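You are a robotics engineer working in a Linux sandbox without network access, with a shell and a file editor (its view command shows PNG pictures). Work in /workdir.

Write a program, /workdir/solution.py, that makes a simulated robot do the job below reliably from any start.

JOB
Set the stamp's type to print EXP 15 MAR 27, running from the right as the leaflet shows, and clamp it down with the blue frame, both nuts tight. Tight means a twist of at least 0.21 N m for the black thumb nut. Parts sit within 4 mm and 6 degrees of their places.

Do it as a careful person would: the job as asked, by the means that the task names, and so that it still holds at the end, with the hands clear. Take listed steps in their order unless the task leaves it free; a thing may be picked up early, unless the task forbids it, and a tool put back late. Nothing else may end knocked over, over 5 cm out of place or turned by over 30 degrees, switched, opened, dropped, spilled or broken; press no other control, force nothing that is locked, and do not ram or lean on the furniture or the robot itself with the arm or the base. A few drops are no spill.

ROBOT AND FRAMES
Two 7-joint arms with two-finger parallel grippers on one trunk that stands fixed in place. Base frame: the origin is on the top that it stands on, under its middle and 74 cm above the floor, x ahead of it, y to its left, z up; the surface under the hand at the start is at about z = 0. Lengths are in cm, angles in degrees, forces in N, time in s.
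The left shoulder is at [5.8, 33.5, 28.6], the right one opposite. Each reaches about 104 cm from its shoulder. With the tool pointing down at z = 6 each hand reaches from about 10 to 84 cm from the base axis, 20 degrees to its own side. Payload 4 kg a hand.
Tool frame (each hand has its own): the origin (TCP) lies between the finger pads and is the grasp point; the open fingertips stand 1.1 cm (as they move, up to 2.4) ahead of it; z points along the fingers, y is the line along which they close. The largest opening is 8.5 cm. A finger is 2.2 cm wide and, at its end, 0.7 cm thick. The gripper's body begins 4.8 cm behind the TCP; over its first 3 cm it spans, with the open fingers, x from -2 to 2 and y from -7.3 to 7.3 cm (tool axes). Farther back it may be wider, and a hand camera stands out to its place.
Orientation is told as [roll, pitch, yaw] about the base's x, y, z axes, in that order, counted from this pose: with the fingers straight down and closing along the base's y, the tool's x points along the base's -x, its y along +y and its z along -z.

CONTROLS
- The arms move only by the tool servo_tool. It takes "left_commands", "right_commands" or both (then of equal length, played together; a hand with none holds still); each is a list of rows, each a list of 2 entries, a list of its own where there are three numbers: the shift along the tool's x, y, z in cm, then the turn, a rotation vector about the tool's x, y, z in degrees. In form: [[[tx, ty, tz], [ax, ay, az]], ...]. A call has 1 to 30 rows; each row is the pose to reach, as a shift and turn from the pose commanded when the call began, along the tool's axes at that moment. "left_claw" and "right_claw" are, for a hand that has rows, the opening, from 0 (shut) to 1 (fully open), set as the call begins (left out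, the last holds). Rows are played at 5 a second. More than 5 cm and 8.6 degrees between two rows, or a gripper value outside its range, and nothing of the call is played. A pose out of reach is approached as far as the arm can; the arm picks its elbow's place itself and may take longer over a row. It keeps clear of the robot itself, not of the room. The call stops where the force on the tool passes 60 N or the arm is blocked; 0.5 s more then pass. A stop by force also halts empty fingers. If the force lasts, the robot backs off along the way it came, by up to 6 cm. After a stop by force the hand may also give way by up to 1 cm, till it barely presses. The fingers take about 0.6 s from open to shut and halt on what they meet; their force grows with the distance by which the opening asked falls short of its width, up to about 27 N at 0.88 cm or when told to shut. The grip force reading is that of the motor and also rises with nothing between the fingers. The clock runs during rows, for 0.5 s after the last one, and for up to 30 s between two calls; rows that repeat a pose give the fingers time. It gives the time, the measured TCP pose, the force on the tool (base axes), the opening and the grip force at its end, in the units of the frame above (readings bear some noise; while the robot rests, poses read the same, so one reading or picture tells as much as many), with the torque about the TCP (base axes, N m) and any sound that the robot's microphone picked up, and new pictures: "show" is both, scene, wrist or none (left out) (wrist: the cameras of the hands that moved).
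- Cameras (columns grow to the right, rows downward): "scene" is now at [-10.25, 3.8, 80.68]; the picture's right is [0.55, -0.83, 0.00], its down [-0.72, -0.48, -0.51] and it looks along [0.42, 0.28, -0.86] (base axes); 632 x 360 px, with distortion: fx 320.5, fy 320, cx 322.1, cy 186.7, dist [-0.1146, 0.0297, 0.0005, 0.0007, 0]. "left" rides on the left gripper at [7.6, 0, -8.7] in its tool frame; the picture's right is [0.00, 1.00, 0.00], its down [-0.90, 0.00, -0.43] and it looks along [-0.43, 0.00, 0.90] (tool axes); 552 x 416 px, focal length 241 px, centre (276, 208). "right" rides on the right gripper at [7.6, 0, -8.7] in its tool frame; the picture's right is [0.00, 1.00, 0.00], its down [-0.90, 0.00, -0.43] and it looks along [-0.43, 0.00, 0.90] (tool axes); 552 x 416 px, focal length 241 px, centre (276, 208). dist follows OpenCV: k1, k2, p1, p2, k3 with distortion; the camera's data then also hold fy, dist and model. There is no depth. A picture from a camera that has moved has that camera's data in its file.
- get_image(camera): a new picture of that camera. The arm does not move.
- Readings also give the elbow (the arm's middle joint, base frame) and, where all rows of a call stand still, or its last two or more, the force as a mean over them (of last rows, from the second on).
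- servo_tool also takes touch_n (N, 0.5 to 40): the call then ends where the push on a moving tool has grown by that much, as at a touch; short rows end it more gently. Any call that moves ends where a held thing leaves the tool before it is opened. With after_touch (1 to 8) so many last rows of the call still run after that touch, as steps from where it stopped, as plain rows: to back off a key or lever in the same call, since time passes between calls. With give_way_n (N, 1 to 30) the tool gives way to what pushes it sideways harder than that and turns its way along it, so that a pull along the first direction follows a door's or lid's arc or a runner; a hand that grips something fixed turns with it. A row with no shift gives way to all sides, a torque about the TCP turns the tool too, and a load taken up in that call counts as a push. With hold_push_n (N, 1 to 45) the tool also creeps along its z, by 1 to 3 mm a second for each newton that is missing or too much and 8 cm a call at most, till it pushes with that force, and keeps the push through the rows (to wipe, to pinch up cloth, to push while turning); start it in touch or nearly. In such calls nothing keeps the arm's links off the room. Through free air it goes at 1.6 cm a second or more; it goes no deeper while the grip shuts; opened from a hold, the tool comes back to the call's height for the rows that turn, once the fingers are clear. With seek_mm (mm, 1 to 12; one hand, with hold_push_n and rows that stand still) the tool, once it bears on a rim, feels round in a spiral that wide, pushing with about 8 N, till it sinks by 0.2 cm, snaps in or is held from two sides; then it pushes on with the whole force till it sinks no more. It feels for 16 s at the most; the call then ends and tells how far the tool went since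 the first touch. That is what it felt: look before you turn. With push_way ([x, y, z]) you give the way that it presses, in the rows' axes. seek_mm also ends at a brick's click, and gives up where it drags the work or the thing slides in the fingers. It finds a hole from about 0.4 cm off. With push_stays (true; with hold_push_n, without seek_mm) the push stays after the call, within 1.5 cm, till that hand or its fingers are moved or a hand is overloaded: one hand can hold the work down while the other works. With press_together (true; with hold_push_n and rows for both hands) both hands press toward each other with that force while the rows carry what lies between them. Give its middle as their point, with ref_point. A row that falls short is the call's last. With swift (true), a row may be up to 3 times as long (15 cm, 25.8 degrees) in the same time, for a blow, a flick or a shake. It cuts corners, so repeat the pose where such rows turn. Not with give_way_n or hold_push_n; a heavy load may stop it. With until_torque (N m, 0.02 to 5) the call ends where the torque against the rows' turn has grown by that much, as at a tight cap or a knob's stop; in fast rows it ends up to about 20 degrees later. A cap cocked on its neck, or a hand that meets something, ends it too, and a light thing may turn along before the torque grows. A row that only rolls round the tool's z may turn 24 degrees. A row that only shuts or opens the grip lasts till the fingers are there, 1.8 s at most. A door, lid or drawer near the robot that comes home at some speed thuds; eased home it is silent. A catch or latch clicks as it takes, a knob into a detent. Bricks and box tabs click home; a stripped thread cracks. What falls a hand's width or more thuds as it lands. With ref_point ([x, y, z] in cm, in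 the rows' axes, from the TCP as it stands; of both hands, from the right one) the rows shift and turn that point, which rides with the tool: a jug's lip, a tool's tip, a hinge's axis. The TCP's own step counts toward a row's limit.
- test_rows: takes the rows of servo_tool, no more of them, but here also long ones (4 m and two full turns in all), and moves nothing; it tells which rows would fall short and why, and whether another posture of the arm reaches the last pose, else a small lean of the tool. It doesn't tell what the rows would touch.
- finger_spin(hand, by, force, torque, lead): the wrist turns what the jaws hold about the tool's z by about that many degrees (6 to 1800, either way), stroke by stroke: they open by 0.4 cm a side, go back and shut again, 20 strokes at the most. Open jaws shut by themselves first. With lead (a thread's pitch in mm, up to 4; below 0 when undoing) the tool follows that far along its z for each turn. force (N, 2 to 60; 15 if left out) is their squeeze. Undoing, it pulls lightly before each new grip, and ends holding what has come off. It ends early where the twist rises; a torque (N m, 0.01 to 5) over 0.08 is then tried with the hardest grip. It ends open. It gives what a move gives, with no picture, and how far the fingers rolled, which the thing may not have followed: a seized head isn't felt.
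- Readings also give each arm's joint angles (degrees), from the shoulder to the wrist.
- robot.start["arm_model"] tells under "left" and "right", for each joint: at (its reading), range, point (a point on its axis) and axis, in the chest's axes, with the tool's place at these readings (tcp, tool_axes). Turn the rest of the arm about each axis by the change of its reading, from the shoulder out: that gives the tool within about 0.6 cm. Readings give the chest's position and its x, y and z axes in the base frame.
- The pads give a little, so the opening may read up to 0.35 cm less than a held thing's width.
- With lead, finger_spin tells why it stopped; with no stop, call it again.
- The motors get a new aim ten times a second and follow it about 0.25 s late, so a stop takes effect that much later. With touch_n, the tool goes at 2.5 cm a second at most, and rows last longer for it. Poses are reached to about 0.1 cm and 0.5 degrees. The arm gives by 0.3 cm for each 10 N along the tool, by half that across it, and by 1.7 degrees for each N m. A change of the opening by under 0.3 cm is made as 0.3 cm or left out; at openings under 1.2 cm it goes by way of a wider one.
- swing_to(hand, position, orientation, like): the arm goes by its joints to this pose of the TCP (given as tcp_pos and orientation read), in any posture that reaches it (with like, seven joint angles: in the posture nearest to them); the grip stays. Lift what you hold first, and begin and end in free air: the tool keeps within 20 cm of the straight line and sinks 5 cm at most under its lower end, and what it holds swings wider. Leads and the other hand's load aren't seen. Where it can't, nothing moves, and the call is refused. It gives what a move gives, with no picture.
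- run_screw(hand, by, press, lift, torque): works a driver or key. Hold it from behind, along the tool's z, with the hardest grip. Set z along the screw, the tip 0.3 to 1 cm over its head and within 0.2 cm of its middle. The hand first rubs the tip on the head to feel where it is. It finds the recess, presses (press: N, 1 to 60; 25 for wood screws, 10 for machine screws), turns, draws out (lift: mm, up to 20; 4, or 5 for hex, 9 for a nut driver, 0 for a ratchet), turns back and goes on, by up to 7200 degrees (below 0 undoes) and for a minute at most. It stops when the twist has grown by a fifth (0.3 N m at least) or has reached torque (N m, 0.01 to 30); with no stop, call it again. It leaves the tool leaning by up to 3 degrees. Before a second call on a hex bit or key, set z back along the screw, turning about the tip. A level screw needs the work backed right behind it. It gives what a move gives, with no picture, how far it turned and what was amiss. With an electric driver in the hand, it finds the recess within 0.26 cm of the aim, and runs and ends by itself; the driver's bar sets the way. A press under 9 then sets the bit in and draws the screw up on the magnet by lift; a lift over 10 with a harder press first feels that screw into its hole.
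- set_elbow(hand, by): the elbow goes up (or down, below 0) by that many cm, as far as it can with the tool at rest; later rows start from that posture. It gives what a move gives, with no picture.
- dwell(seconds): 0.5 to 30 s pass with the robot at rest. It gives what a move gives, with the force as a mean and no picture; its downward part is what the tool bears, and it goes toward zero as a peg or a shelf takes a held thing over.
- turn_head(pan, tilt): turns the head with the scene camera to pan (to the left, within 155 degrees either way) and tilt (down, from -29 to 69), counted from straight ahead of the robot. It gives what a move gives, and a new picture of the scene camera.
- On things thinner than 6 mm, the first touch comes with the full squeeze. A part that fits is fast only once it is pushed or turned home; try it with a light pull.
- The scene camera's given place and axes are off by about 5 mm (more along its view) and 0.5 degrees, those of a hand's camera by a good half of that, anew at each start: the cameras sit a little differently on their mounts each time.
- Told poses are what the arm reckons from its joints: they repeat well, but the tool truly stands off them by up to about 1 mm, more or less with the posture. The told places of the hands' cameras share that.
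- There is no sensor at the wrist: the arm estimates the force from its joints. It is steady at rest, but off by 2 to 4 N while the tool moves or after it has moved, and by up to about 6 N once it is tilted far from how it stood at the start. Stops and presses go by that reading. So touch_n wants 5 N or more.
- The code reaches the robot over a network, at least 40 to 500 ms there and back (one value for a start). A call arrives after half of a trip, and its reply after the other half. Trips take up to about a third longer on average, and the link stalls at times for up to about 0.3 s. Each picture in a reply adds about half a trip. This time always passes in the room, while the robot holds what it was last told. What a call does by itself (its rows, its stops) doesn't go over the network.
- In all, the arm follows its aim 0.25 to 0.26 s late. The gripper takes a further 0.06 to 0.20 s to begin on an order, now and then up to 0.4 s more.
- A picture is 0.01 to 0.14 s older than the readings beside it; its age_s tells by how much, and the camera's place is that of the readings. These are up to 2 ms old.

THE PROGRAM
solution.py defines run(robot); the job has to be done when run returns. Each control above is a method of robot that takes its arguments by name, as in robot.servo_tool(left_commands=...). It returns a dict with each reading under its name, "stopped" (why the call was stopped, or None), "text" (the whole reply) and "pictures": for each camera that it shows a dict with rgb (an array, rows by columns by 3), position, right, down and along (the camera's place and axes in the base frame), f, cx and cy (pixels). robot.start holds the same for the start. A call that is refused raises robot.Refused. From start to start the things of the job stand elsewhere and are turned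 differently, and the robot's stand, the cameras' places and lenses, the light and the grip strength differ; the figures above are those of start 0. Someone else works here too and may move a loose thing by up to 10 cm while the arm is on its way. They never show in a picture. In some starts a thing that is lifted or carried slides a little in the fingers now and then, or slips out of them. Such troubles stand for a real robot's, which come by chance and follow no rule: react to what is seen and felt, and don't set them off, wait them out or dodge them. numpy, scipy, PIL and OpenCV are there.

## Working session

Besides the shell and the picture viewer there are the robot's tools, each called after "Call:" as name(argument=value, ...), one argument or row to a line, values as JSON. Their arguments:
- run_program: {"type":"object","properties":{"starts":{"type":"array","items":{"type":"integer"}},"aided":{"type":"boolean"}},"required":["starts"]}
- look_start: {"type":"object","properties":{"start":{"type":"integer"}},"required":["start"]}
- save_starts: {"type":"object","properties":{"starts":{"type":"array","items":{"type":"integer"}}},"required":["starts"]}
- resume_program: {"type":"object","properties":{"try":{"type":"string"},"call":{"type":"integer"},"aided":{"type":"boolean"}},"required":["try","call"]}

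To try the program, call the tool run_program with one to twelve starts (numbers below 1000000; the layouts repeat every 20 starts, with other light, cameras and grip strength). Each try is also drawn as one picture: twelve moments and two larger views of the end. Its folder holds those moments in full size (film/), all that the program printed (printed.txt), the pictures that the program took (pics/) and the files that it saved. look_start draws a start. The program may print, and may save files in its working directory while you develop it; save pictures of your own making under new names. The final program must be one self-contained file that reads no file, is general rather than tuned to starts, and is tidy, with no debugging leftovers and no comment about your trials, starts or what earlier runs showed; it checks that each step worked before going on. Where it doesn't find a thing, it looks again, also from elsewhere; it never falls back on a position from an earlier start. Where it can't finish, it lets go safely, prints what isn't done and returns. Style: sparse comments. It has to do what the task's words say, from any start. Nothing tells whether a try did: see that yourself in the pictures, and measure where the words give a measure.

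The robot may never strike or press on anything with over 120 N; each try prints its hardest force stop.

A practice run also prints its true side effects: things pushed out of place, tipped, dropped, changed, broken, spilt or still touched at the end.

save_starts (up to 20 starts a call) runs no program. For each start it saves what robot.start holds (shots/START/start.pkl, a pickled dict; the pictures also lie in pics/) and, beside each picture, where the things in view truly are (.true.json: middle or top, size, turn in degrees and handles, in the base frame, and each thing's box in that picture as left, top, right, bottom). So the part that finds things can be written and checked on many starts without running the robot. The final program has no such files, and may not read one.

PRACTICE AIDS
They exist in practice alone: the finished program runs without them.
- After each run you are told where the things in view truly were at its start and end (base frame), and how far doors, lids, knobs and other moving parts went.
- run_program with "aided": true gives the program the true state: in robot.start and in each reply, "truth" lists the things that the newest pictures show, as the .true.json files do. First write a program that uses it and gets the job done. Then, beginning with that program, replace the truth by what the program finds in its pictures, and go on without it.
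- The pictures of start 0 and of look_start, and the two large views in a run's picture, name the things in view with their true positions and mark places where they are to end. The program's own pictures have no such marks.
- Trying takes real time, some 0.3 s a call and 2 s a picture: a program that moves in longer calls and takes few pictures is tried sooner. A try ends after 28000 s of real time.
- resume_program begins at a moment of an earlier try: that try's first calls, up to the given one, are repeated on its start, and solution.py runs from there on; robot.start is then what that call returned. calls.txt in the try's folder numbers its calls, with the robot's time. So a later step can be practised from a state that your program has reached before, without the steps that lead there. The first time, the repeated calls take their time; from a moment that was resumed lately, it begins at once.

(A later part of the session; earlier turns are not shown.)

Call:
look_start(
  start=4,
)

```text
clock: 0.0
left_tcp_pos: [44.08, 12.95, 24.55]
left_orientation: [0.1, 0.1, 0.0]
left_contact_force: [0.0, 0.0, 0.0]
left_wrist_torque: [0.0, 0.0, 0.0]
left_opening: 8.51
left_gripper_force: 0.1
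left_joint angles: [6.3, 23.0, -30.4, 93.0, 12.4, 67.6, 140.5]
left_elbow: [22.09, 31.89, 67.49]
right_tcp_pos: [46.23, -28.55, 34.1]
right_orientation: [0.0, 0.0, -0.1]
right_contact_force: [0.0, 0.0, 0.0]
right_wrist_torque: [0.0, 0.0, 0.0]
right_opening: 8.51
right_gripper_force: 0.1
right_joint angles: [-41.6, 34.0, -83.7, 83.9, 33.8, 91.6, 140.1]
right_elbow: [22.5, -49.08, 63.77]
chest position: [-0.01, 0.0, 28.56]
chest axes: [[1.0, -0.0004, 0.0], [0.0004, 1.0, 0.0], [0.0, 0.0, 1.0]]
head pan, tilt: [1.5, 67.3]
pictures: runs/002_start4/pics/000_scene.png, runs/002_start4/pics/000_right.png, runs/002_start4/pics/000_left.png
```

View /workdir/runs/002_start4/pics/000_scene.png

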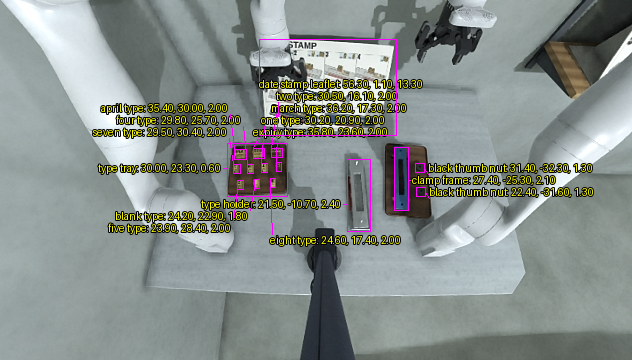

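```bash
mkdir -p /workdir/dev; cd /workdir/dev; cat > base.py <<'E'
import numpy as np, cv2, pickle
from scipy.spatial.transform import Rotation as Rot
R0=np.diag([-1.,1,-1])
def ori(r=0,p=0,y=0): return Rot.from_euler('xyz',[r,p,y],degrees=True).as_matrix()@R0
class Arm:
    def __init__(s,robot,h):
        s.r=robot; s.h=h
        s.p=np.array(robot.start[h+'_tcp_pos'],float); s.R=ori(*robot.start[h+'_orientation']); s.last=robot.start
    def sync(s,o):
        s.last=o
        s.p=np.array(o[s.h+'_tcp_pos'],float); s.R=ori(*o[s.h+'_orientation'])
    def go(s,p=None,R=None,claw=None,step=4.,astep=8.,hold=1,**kw):
        p=s.p if p is None else np.array(p,float); R=s.R if R is None else R
        rv=Rot.from_matrix(s.R.T@R).as_rotvec(degrees=True); d=s.R.T@(p-s.p)
        n=int(max(1,np.ceil(np.linalg.norm(d)/step),np.ceil(np.linalg.norm(rv)/astep)))
        if n+hold>30:
            s.go((s.p+p)/2,s.R@Rot.from_rotvec(rv/2,degrees=True).as_matrix(),claw,step,astep,0)
            return s.go(p,R,claw,step,astep,hold,**kw)
        rows=[[list(map(float,d*k/n)),list(map(float,rv*k/n))] for k in list(range(1,n+1))+[n]*hold]
        a={s.h+'_commands':rows}
        if claw is not None: a[s.h+'_claw']=float(np.clip(claw/8.5,0,1))
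        o=s.r.servo_tool(**a,**kw); s.last=o
        s.p,s.R=p,R
        if o['stopped']:
            s.sync(o)
        print(s.h,'t',o['clock'],'->',np.round(p,2),'at',o[s.h+'_tcp_pos'],o[s.h+'_orientation'],'F',o[s.h+'_contact_force'],'open',o[s.h+'_opening'],o[s.h+'_gripper_force'],'J',o[s.h+'_joint angles'],o['stopped'])
        return o
    def look(s,target,dist,tilt=0,yaw=0,**kw):
        R=ori(0,25.4-tilt,yaw)
        al=R@np.array([-0.43,0,0.903])
        cam=np.array(target)-al*dist
        return s.go(cam-R@np.array([7.6,0,-8.7]),R,show='wrist',hold=2,**kw)
def thing(o,n): return [t for t in o['truth'] if t['name']==n]
E
cat > e1.py <<'E'
def run(robot):
    L=Arm(robot,'left'); R=Arm(robot,'right')
    print(robot.start['truth'])
    R.go([28,0,33])
    R.look([52,15.7,14],32,tilt=55)
    R.look([54,26,18],17,tilt=55)
    R.look([54,15.7,18],17,tilt=55)
    R.look([54,5,18],17,tilt=55)
    R.look([49,5,8],17,tilt=50)
    R.look([49,15.7,8],17,tilt=50)
    R.look([49,26,8],17,tilt=50)
    R.look([25,15.8,2],24,tilt=25)
    R.look([25,15.8,2],18,tilt=0)
    R.look([25,24,2],15,tilt=45)
    R.look([25,7,2],15,tilt=25)
    R.look([23.6,-8.6,2],24,tilt=0)
    R.look([18.3,-11.7,2],14,tilt=25)
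    R.go([30,-20,25],ori())
    L.look([27,41.3,3],20,tilt=0)
    L.look([27,41.3,3],17,tilt=25)
    L.look([27,41.3,3],17,tilt=45)
E
cat base.py e1.py > ../solution.py
```

```text
(no output)
```

Call:
run_program(
  starts=[0],
  aided=true,
)

```text
start 0: the program ran to its end; ended at 38 s after 18 calls; force stops 0; side effects: none; picture: runs/003_start0/film.png
truly, at the start (base frame, cm): type holder middle [25.0, 15.8, 2.4], turned -90.0 degrees; expiry type middle [32.8, 41.3, 2.0], turned -90.0 degrees; blank type middle [21.2, 41.3, 1.8], turned -90.0 degrees; one type middle [27.0, 38.9, 2.0], turned -90.0 degrees; march type middle [32.8, 34.9, 2.0], turned -90.0 degrees; two type middle [27.0, 34.1, 2.0], turned -90.0 degrees; seven type middle [27.0, 48.5, 2.0], turned -90.0 degrees; clamp frame middle [24.2, -6.2, 2.1], turned -13.0 degrees; black thumb nut middle [18.3, -11.7, 1.3], turned 167.0 degrees; black thumb nut middle [27.0, -13.7, 1.3], turned 167.0 degrees; date stamp leaflet middle [55.6, 15.7, 13.3], turned -87.0 degrees; clamp tray middle [23.6, -8.6, 0.9], turned -103.0 degrees; april type middle [32.8, 47.7, 2.0], turned -90.0 degrees; four type middle [27.0, 43.7, 2.0], turned -90.0 degrees; type tray middle [27.0, 41.3, 0.6], turned -90.0 degrees; eight type middle [21.2, 35.8, 2.0], turned -90.0 degrees
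truly, at the end (base frame, cm): type holder middle [25.0, 15.8, 2.4], turned -90.0 degrees; expiry type middle [32.8, 41.3, 2.0], turned -90.0 degrees; blank type middle [21.2, 41.3, 1.8], turned -90.0 degrees; one type middle [27.0, 38.9, 2.0], turned -90.0 degrees; five type middle [21.2, 46.8, 2.0], turned -90.0 degrees; march type middle [32.8, 34.9, 2.0], turned -90.0 degrees; two type middle [27.0, 34.1, 2.0], turned -90.0 degrees; seven type middle [27.0, 48.5, 2.0], turned -90.0 degrees; clamp frame middle [24.2, -6.2, 2.1], turned -13.0 degrees; black thumb nut middle [18.3, -11.7, 1.3], turned 167.0 degrees; black thumb nut middle [27.0, -13.7, 1.3], turned 167.0 degrees; four type middle [27.0, 43.7, 2.0], turned -90.0 degrees; type tray middle [27.0, 41.3, 0.6], turned -90.0 degrees; eight type middle [21.2, 35.8, 2.0], turned -90.0 degrees; april type middle [32.8, 47.7, 2.0], turned -90.0 degrees; clamp tray middle [23.6, -8.6, 0.9], turned -103.0 degrees
, -1.1] open 8.52 0.0 J [64.0, 55.4, 2.5, 37.6, 25.1, 74.1, 113.2] None
right t 7.7 -> [50.97 15.7  23.93] at [50.91, 15.72, 23.9] [-0.1, -29.7, 0.2] F [1.2, -0.7, 0.6] open 8.52 0.1 J [60.8, 40.1, 4.3, 68.3, 26.3, 57.8, 110.8] None
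right t 9.6 -> [50.97  5.   23.93] at [50.93, 5.02, 23.9] [0.0, -29.7, 0.2] F [1.5, 0.0, 1.7] open 8.52 0.1 J [54.6, 28.8, 4.2, 88.9, 29.0, 46.7, 111.6] None
right t 11.4 -> [46.49  5.   14.17] at [46.46, 5.0, 14.12] [-0.3, -24.6, 0.1] F [1.1, -1.0, 0.7] open 8.52 0.1 J [57.6, 34.2, 5.5, 97.9, 28.7, 36.6, 105.0] None
right t 13.3 -> [46.49 15.7  14.17] at [46.44, 15.73, 14.15] [-0.1, -24.6, 0.1] F [-0.6, -1.6, 0.1] open 8.52 0.1 J [62.4, 44.0, 3.6, 77.7, 25.3, 48.4, 104.7] None
right t 15.1 -> [46.49 26.   14.17] at [46.36, 25.99, 14.12] [-0.1, -24.6, 0.1] F [0.5, -2.0, 0.6] open 8.52 0.1 J [65.5, 56.6, 1.5, 50.9, 23.5, 63.6, 106.4] None
right t 17.8 -> [22.37 15.8  14.99] at [22.34, 15.8, 15.03] [0.0, 0.5, 0.0] F [2.0, -0.1, 0.1] open 8.52 0.0 J [64.9, 36.8, -10.3, 85.3, 6.6, 58.6, 103.4] None
right t 19.8 -> [28.11 15.8   8.88] at [28.09, 15.79, 8.88] [0.1, 25.4, 0.1] F [-1.1, -1.6, 1.3] open 8.52 0.1 J [44.6, 55.2, -19.6, 68.7, -5.6, 71.7, 124.5] None
right t 22.2 -> [24.46 24.    6.95] at [24.43, 23.94, 6.92] [0.0, -19.4, -0.1] F [0.9, -1.8, 0.4] open 8.52 0.0 J [84.6, 50.7, 5.4, 76.8, 19.3, 51.3, 86.7] None
right t 24.4 -> [26.18  7.    6.84] at [26.13, 6.93, 6.89] [0.0, 0.4, 0.2] F [2.4, 0.2, -0.7] open 8.52 0.0 J [56.3, 37.3, -9.6, 104.3, 8.7, 39.3, 109.4] None
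right t 26.7 -> [26.71 -8.6  14.88] at [26.68, -8.55, 14.92] [0.0, 25.2, -0.2] F [0.8, 0.7, -1.9] open 8.52 0.1 J [20.4, 30.5, -21.6, 107.3, -6.2, 63.5, 142.5] None
right t 28.8 -> [ 19.91 -11.7    5.93] at [19.93, -11.75, 5.93] [0.1, 0.4, 0.0] F [1.6, 1.2, 0.9] open 8.52 0.1 J [49.5, 24.1, -8.4, 140.2, 10.9, 16.3, 112.4] None
right t 31.1 -> [ 30. -20.  25.] at [29.99, -19.99, 25.04] [0.1, -0.1, 0.1] F [0.6, -1.9, -1.0] open 8.52 0.1 J [20.6, -0.6, -7.4, 118.4, -0.1, 62.1, 152.1] None
left t 34.0 -> [30.11 41.3  11.88] at [30.11, 41.27, 11.87] [0.0, 25.5, 0.3] F [1.5, 0.7, 0.9] open 8.52 0.0 J [-2.7, 28.9, 13.7, 116.5, 0.3, 59.9, -164.3] None
left t 36.1 -> [27.34 41.3   9.65] at [27.34, 41.27, 9.66] [0.1, 0.4, 0.1] F [2.0, 0.0, 0.6] open 8.52 0.0 J [-11.2, 14.1, 11.8, 142.2, -6.3, 24.5, -151.6] None
left t 37.5 -> [25.04 41.3   9.36] at [26.86, 41.32, 9.61] [-0.1, -3.3, 0.2] F [2.9, -1.5, 0.9] open 8.52 0.2 J [-42.0, 13.9, -21.2, 145.0, 11.2, 19.4, -169.1] None
```

```bash
cd /workdir/runs/003_start0; ls . pics | head -80; cat calls.txt | head -30; cd /workdir; cat > dev/mont.py <<'E'
import sys
from PIL import Image, ImageDraw
def mont(files,out,cols=2,sc=1.0,crop=None):
    ims=[Image.open(f).convert('RGB') for f in files]
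    if crop: ims=[i.crop(crop) for i in ims]
    ims=[i.resize((int(i.width*sc),int(i.height*sc)),Image.LANCZOS) for i in ims]
    w=max(i.width for i in ims);h=max(i.height for i in ims)
    W=Image.new('RGB',(w*cols,h*((len(ims)+cols-1)//cols)))
    for k,i in enumerate(ims):
        ImageDraw.Draw(i).text((3,3),files[k].split('/')[-1],fill=(255,255,0))
        W.paste(i,((k%cols)*w,(k//cols)*h))
    W.save(out)
if __name__=='__main__':
    mont(sys.argv[4:],sys.argv[1],int(sys.argv[2]),float(sys.argv[3]))
E
```

```text
.:
calls.txt
film
film.png
pics
printed.txt
solution.py

pics:
000_left.json
000_left.png
000_right.json
000_right.png
000_scene.json
000_scene.png
002_right.json
002_right.png
003_right.json
003_right.png
005_right.json
005_right.png
006_right.json
006_right.png
007_right.json
007_right.png
009_right.json
009_right.png
010_right.json
010_right.png
011_right.json
011_right.png
013_right.json
013_right.png
014_right.json
014_right.png
015_right.json
015_right.png
017_right.json
017_right.png
018_right.json
018_right.png
021_left.json
021_left.png
022_left.json
022_left.png
023_left.json
023_left.png
1 1.4 s servo_tool
2 3.6 s servo_tool
3 5.8 s servo_tool
4 7.7 s servo_tool
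5 9.6 s servo_tool
6 11.4 s servo_tool
7 13.3 s servo_tool
8 15.1 s servo_tool
9 17.8 s servo_tool
10 19.8 s servo_tool
11 22.2 s servo_tool
12 24.4 s servo_tool
13 26.7 s servo_tool
14 28.8 s servo_tool
15 31.1 s servo_tool
16 34.0 s servo_tool
17 36.1 s servo_tool
18 37.5 s servo_tool
```

```bash
cd /workdir/runs/003_start0/pics; python3 /workdir/dev/mont.py /tmp/a.png 3 1.2 003_right.png 005_right.png 006_right.png 010_right.png 009_right.png 007_right.png; python3 /workdir/dev/mont.py /tmp/b.png 3 1.2 011_right.png 013_right.png 014_right.png 015_right.png 017_right.png 018_right.png 021_left.png 022_left.png 023_left.png
```

```text
(no output)
```

View /tmp/a.png

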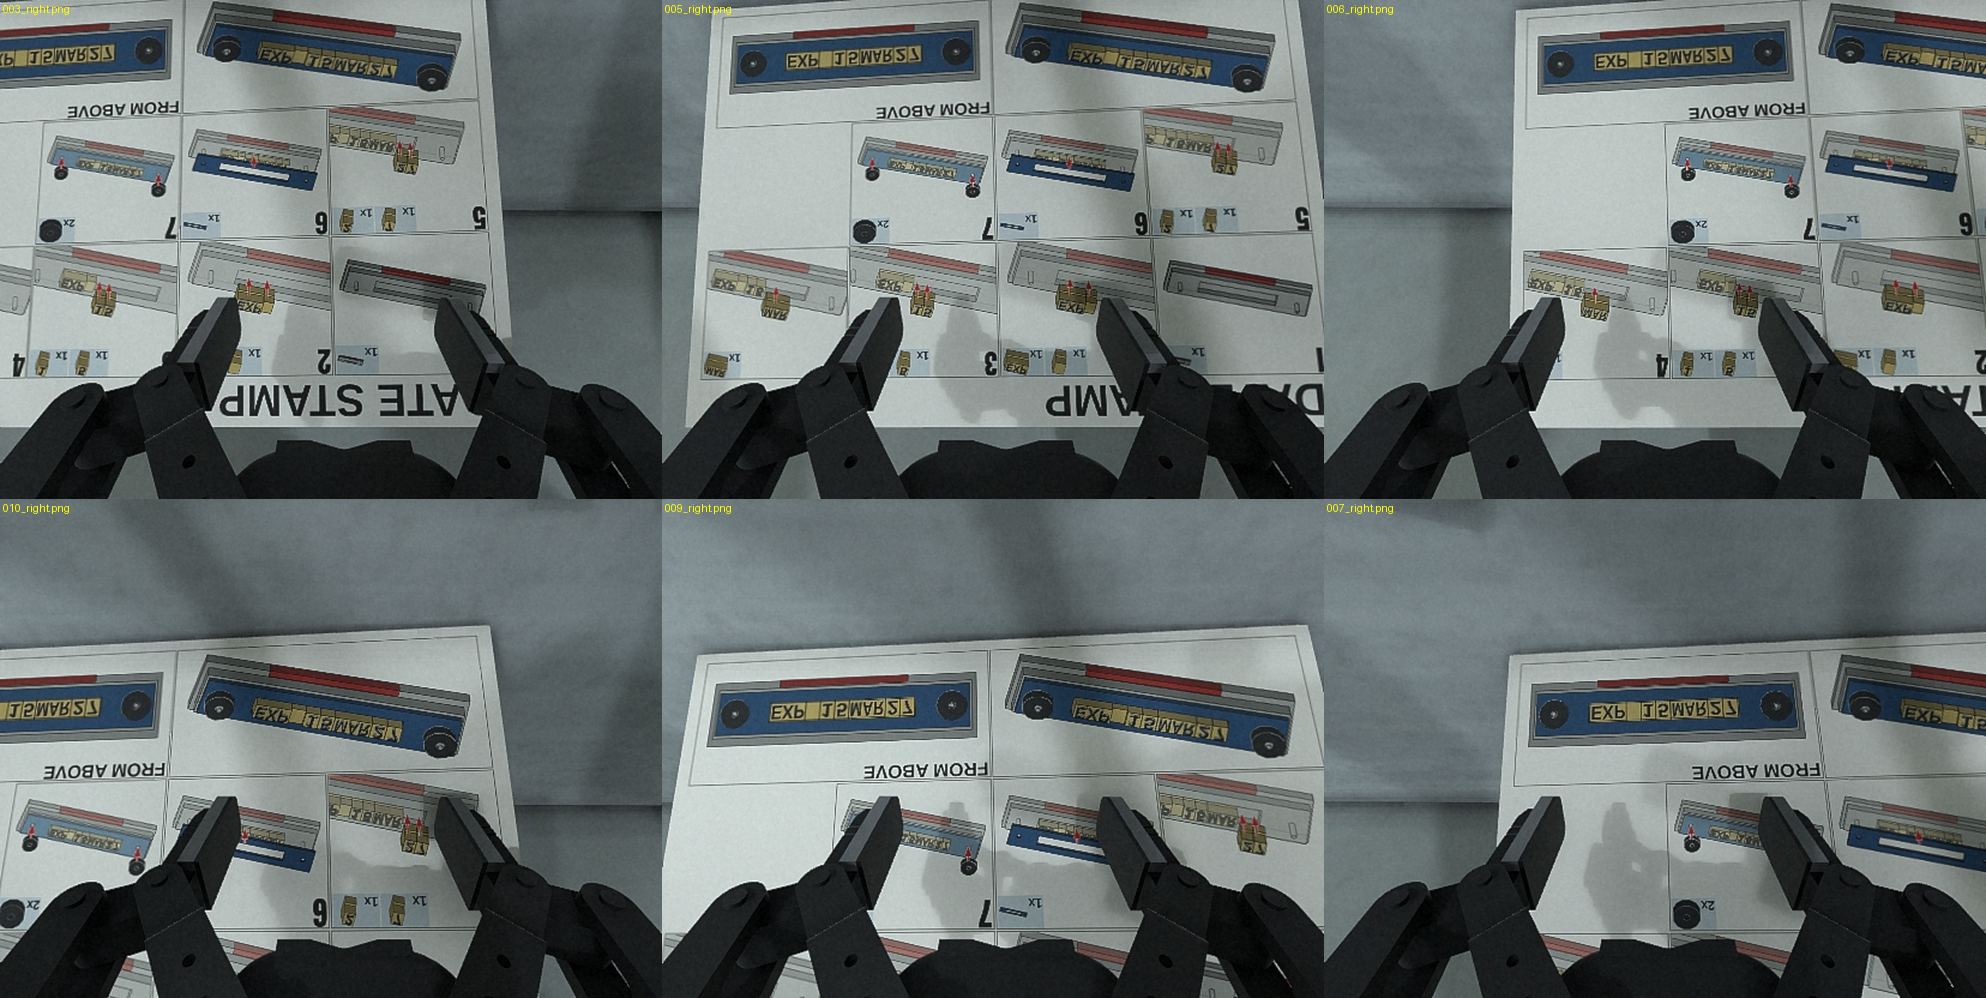

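View /tmp/b.png

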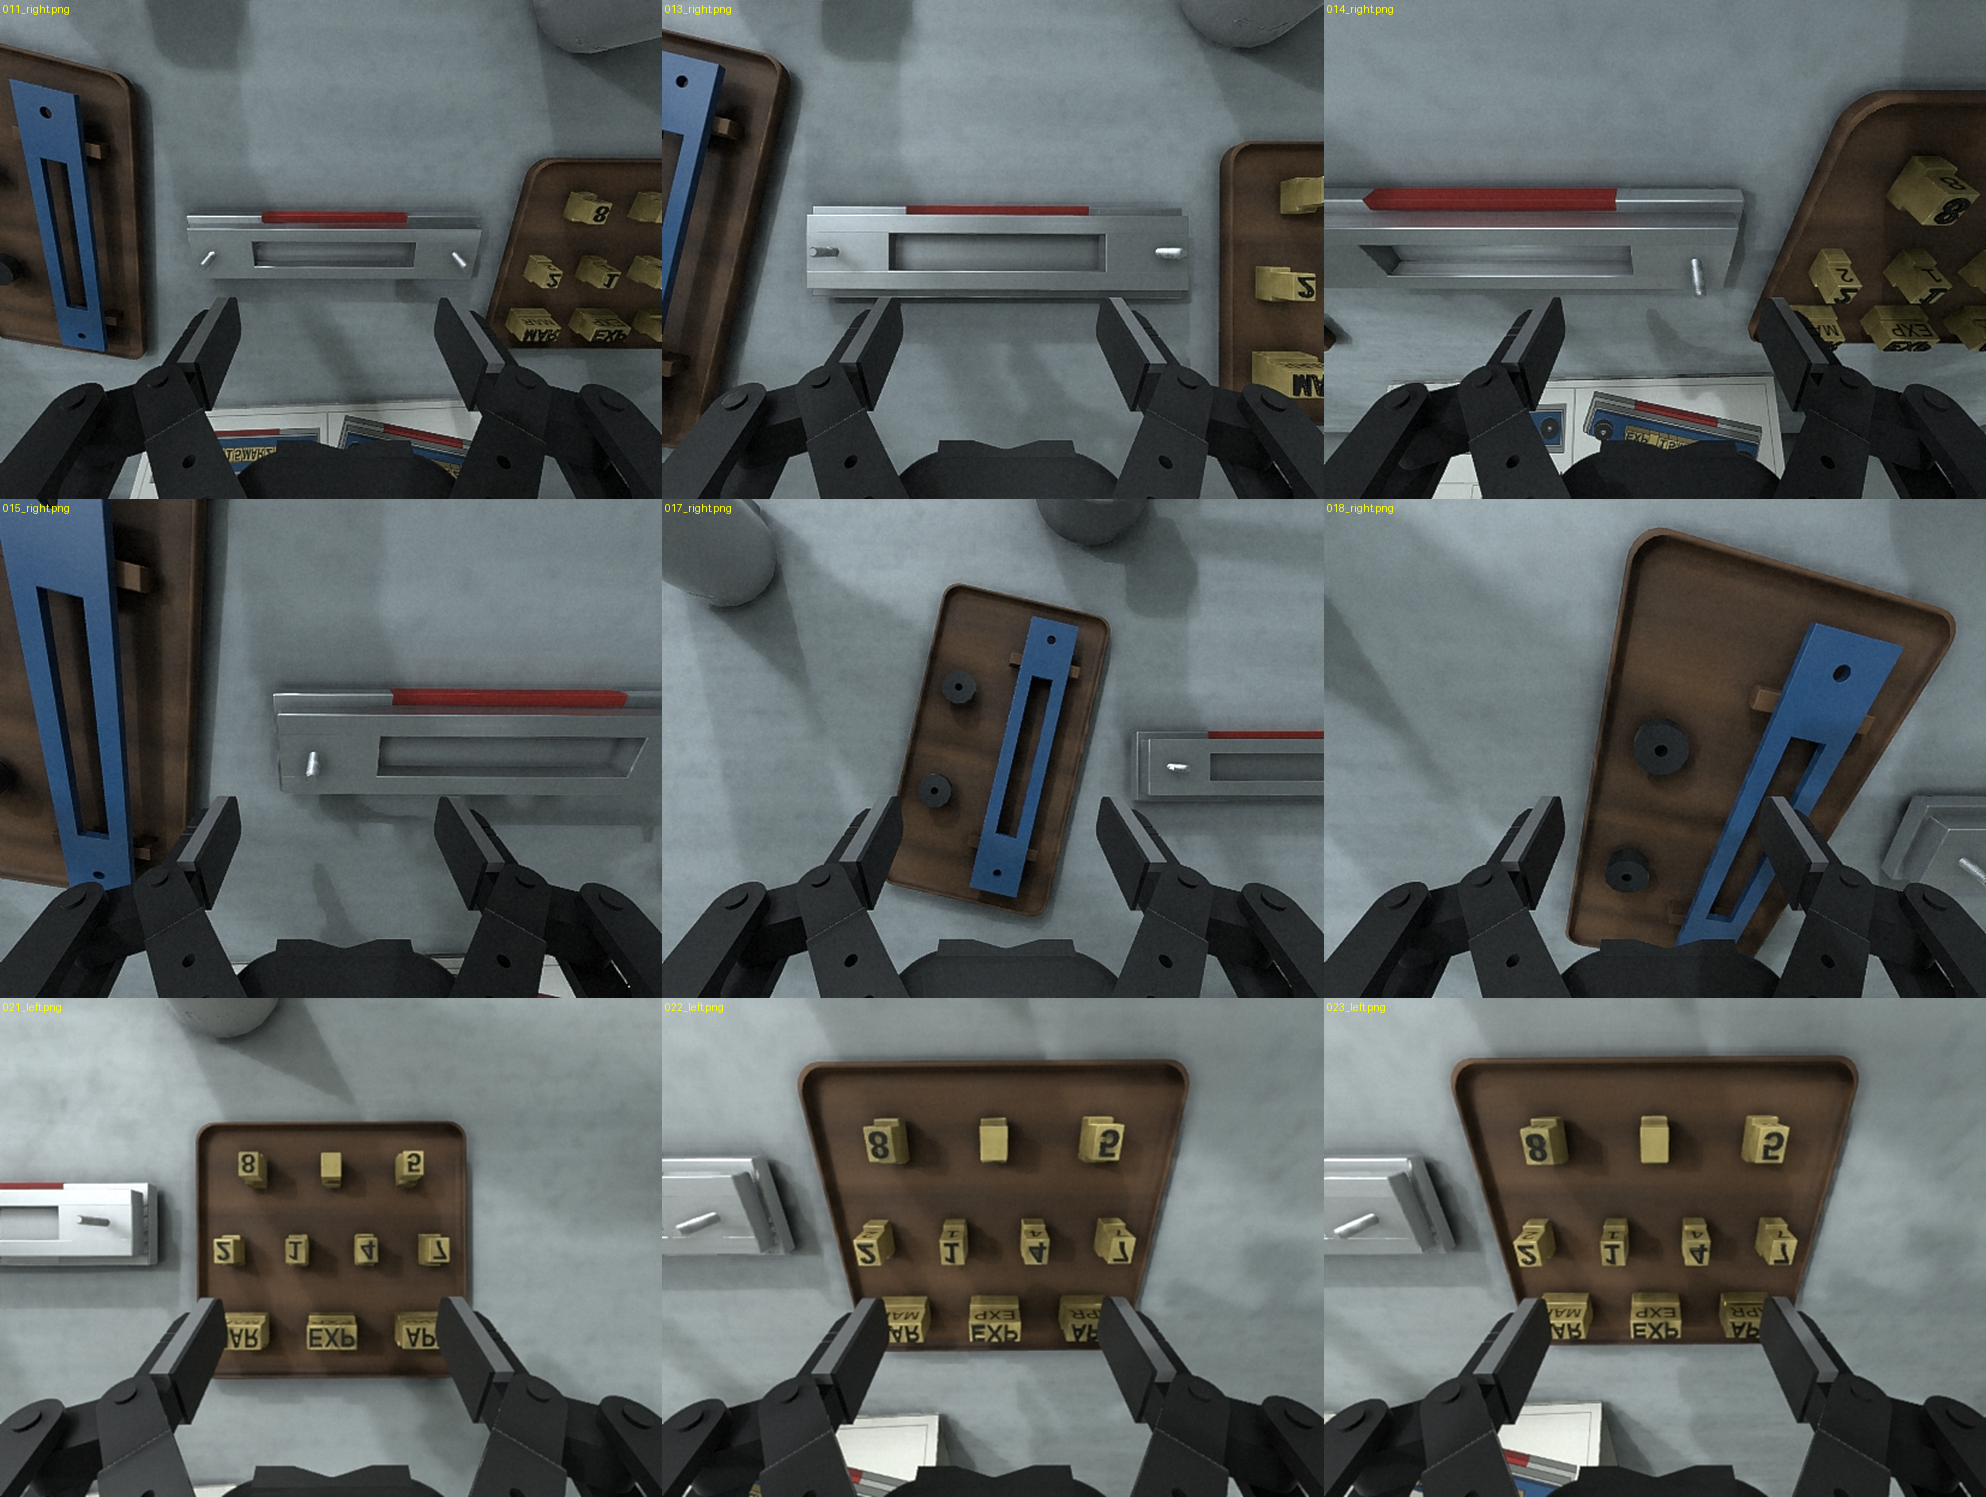

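```bash
cd /workdir/runs/003_start0/pics; python3 -c "
from PIL import Image
a=Image.open('005_right.png').crop((20,0,552,330)).rotate(180).resize((1596,990),Image.LANCZOS)
b=Image.open('009_right.png').crop((20,110,552,240)).rotate(180).resize((1596,390),Image.LANCZOS)
W=Image.new('RGB',(1596,1380));W.paste(a,(0,0));W.paste(b,(0,990));W.save('/tmp/a.png')
a=Image.open('014_right.png').crop((0,110,552,310)).rotate(180).resize((1656,600),Image.LANCZOS)
b=Image.open('022_left.png').crop((0,70,440,310)).rotate(180).resize((1650,900),Image.LANCZOS)
W=Image.new('RGB',(1656,1500));W.paste(a,(0,0));W.paste(b,(0,600));W.save('/tmp/b.png')
"
```

```text
(no output)
```

View /tmp/a.png

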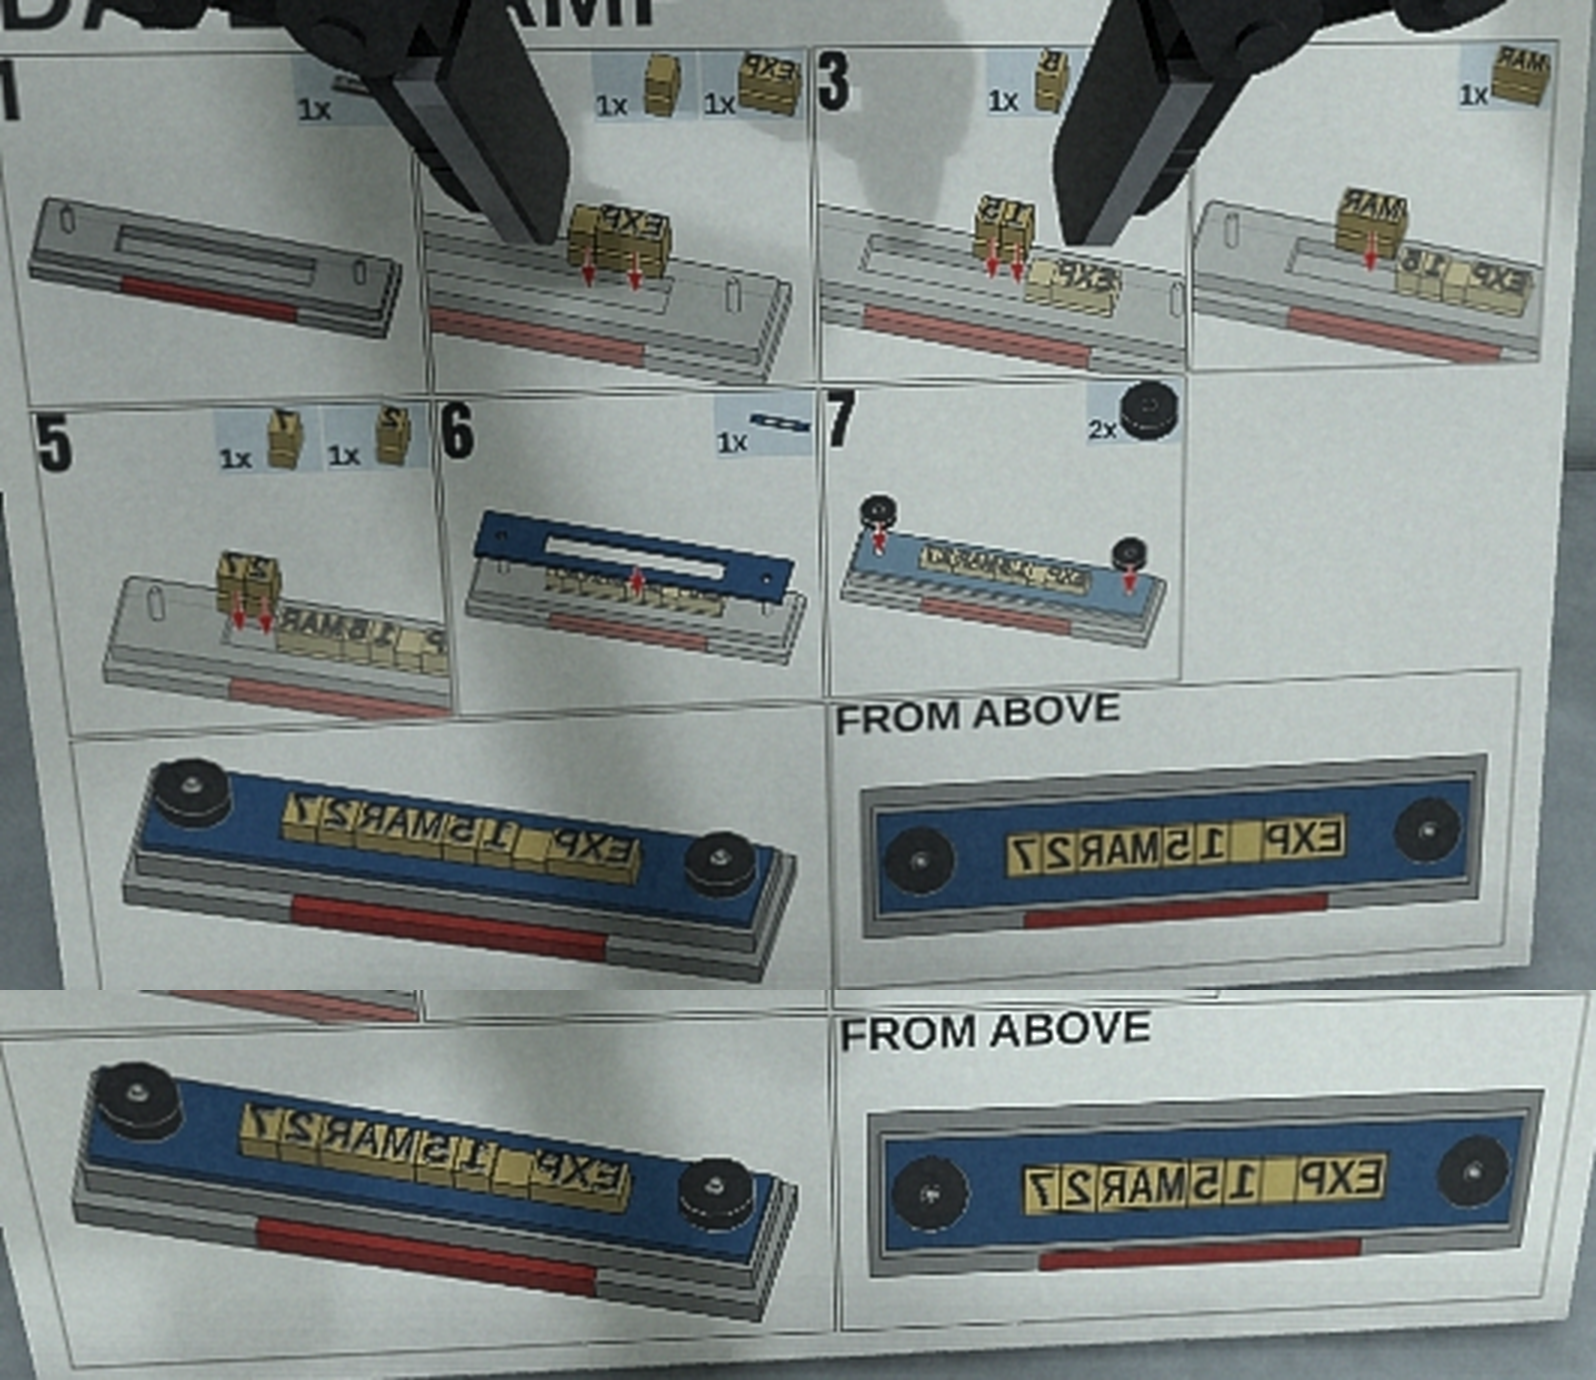

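View /tmp/b.png

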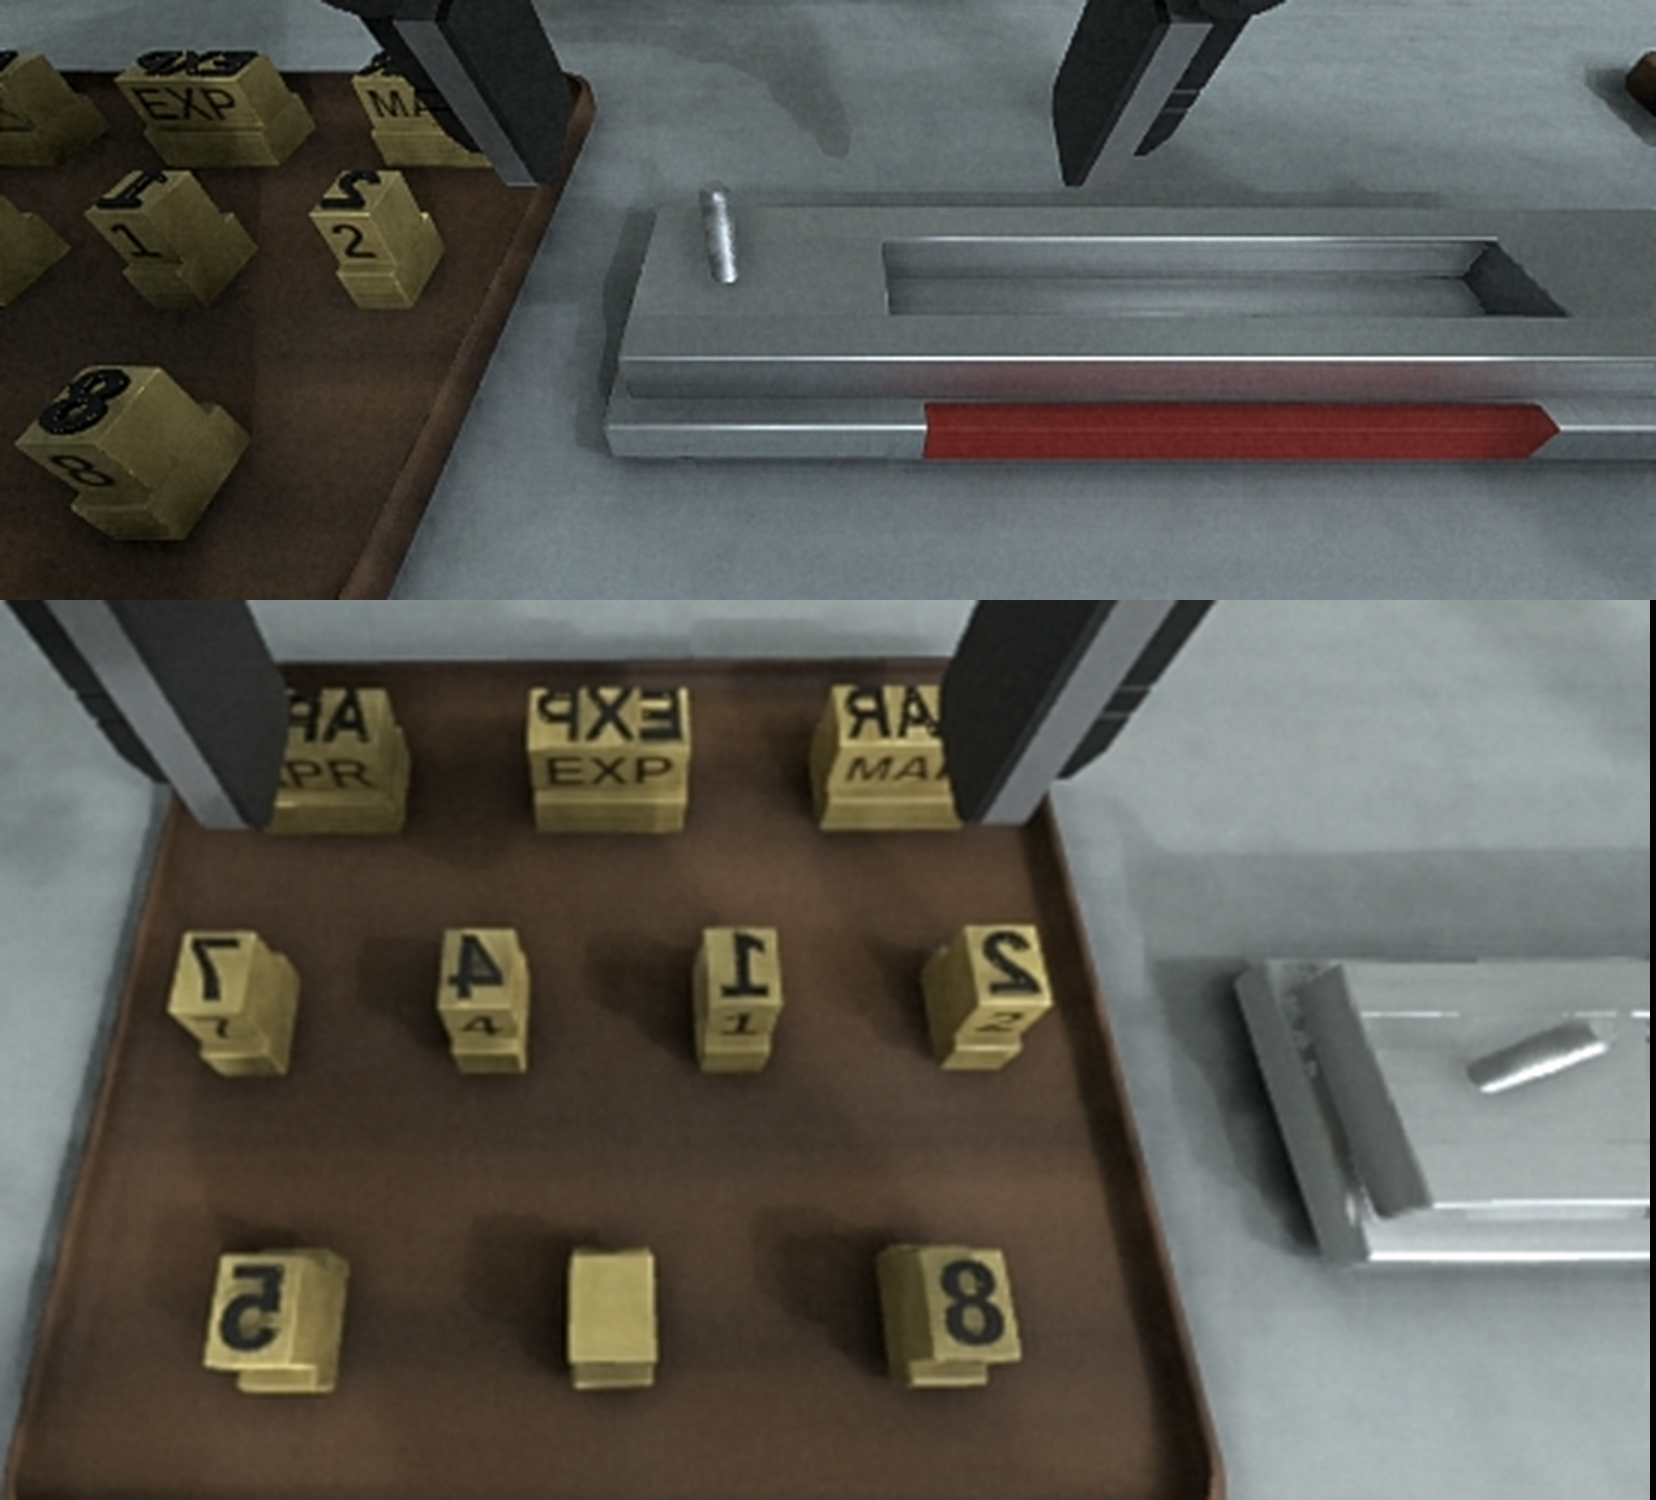

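```bash
cd /workdir/dev; cat > vis.py <<'E'
import numpy as np, json, cv2
from PIL import Image
def load(f):
    f=f.replace('.png','')
    d=json.load(open(f+'.json'))
    for k in ('position','right','down','along','dist'):
        if k in d: d[k]=np.array(d[k],float)
    d['rgb']=np.array(Image.open(f+'.png').convert('RGB'))
    return d
def proj(p,X):
    Q=(np.asarray(X)-p['position'])@np.array([p['right'],p['down'],p['along']]).T
    return np.stack([p['cx']+p['f']*Q[...,0]/Q[...,2],p['cy']+p['f']*Q[...,1]/Q[...,2]],-1)
def rect(p,c,yaw,z,w,h,s=60):
    a=np.radians(yaw);u=np.array([np.cos(a),np.sin(a),0]);v=np.array([-np.sin(a),np.cos(a),0])
    xs=(np.arange(int(w*s))+.5)/s-w/2; ys=h/2-(np.arange(int(h*s))+.5)/s
    X=np.array([c[0],c[1],z])+xs[None,:,None]*u+ys[:,None,None]*v
    uv=(proj(p,X)-.5).astype(np.float32)
    im=cv2.remap(p['rgb'],uv[...,0],uv[...,1],cv2.INTER_CUBIC)
    for x in range(-int(w/2),int(w/2)+1):
        for y in range(-int(h/2),int(h/2)+1):
            cv2.circle(im,(int((x+w/2)*s),int((h/2-y)*s)),2 if x and y else 3,(255,255,0),-1)
    return im
E
python3 -c "
from vis import *
D='/workdir/runs/003_start0/pics/'
ims=[rect(load(D+n),(25,15.8),-90,2.4,26,8,60) for n in ('013_right','014_right','015_right')]
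Image.fromarray(np.vstack(ims)).save('/tmp/a.png')
"
```

```text
(no output)
```

View /tmp/a.png

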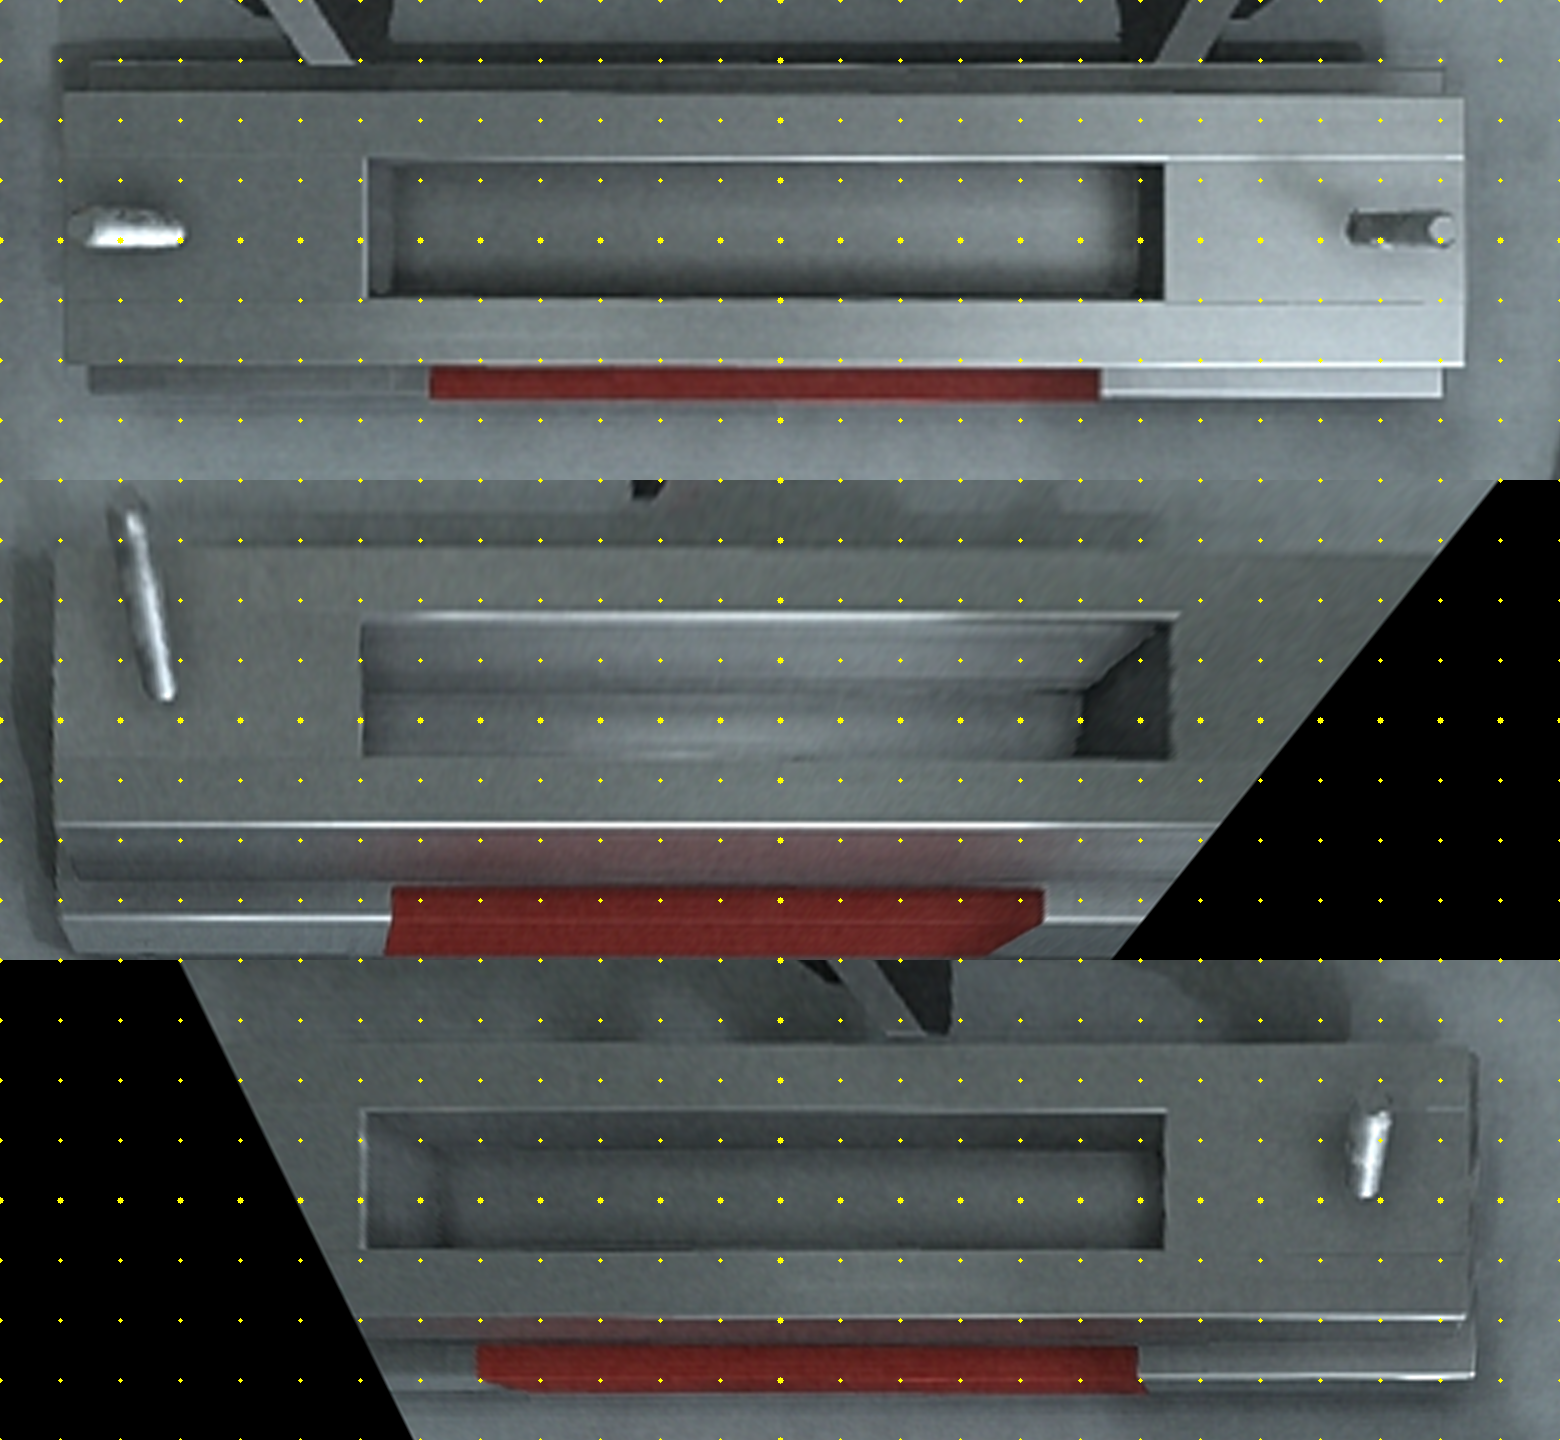

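```bash
cd /workdir/dev; cat > e2.py <<'E'
def run(robot):
    L=Arm(robot,'left'); R=Arm(robot,'right')
    L.go([35,42,45])
    o=robot.test_rows(right_commands=[[[20,0,20],[0,0,0]],[[25,-5,23],[0,0,0]],[[0,20,0],[0,0,170]]])
    print(o)
    def v(A,t,d,yaw,h=None):
        return A.look(t,d,tilt=25.4 if h is None else h,yaw=yaw)
    H=[25,-4.2,2.5]
    R.go([30,-10,22])
    v(R,H,20,0); v(R,H,20,-45); v(R,H,20,-90); v(R,H,20,-135); v(R,H,20,-180)
    v(R,[25,-12,2.5],15,-180); v(R,[25,3,2.5],15,-180); v(R,[25,3,2.5],15,-90); v(R,[25,-4.2,2.5],14.5,-90);  v(R,[25,-12,2.5],15,-90)
    v(R,[25,-12,2.5],15,0); v(R,[25,3,2.5],15,0)
    T=[27,21.3,3]
    v(R,T,20,0); v(R,T,20,-90); v(R,T,20,-180); v(R,[32.8,18,3],14,-180); v(R,[21.2,24,3],14,-180); v(R,[27,16,3],14,-90); v(R,[27,26,3],14,-90);v(R,[27,21.3,3],14,-90); v(R,[21.2,24,3],14,0); v(R,[32.8,18,3],14,0)
    R.go([39,-12,12],ori(0,0,-90))
    for c in (8.5,5,3.2,1.7,0):
        R.go(claw=c,hold=4,show='wrist')
    R.go([35,-42,45],ori(0,0,-60),claw=8.5)
    L.go([35,10,25],ori(0,0,60))
    C=[28.2,-27,2]
    v(L,[28,-22,2],18,90); v(L,C,18,45); v(L,C,18,0); v(L,[23,-27,2],15,0); v(L,[35,-27,2],15,0); v(L,C,18,180);v(L,[33,-27,2],14,135)
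    for p,t in ((0,65),(50,45),(-50,45)):
        robot.turn_head(pan=p,tilt=t)
E
cat base.py e2.py > ../solution.py
```

```text
(no output)
```

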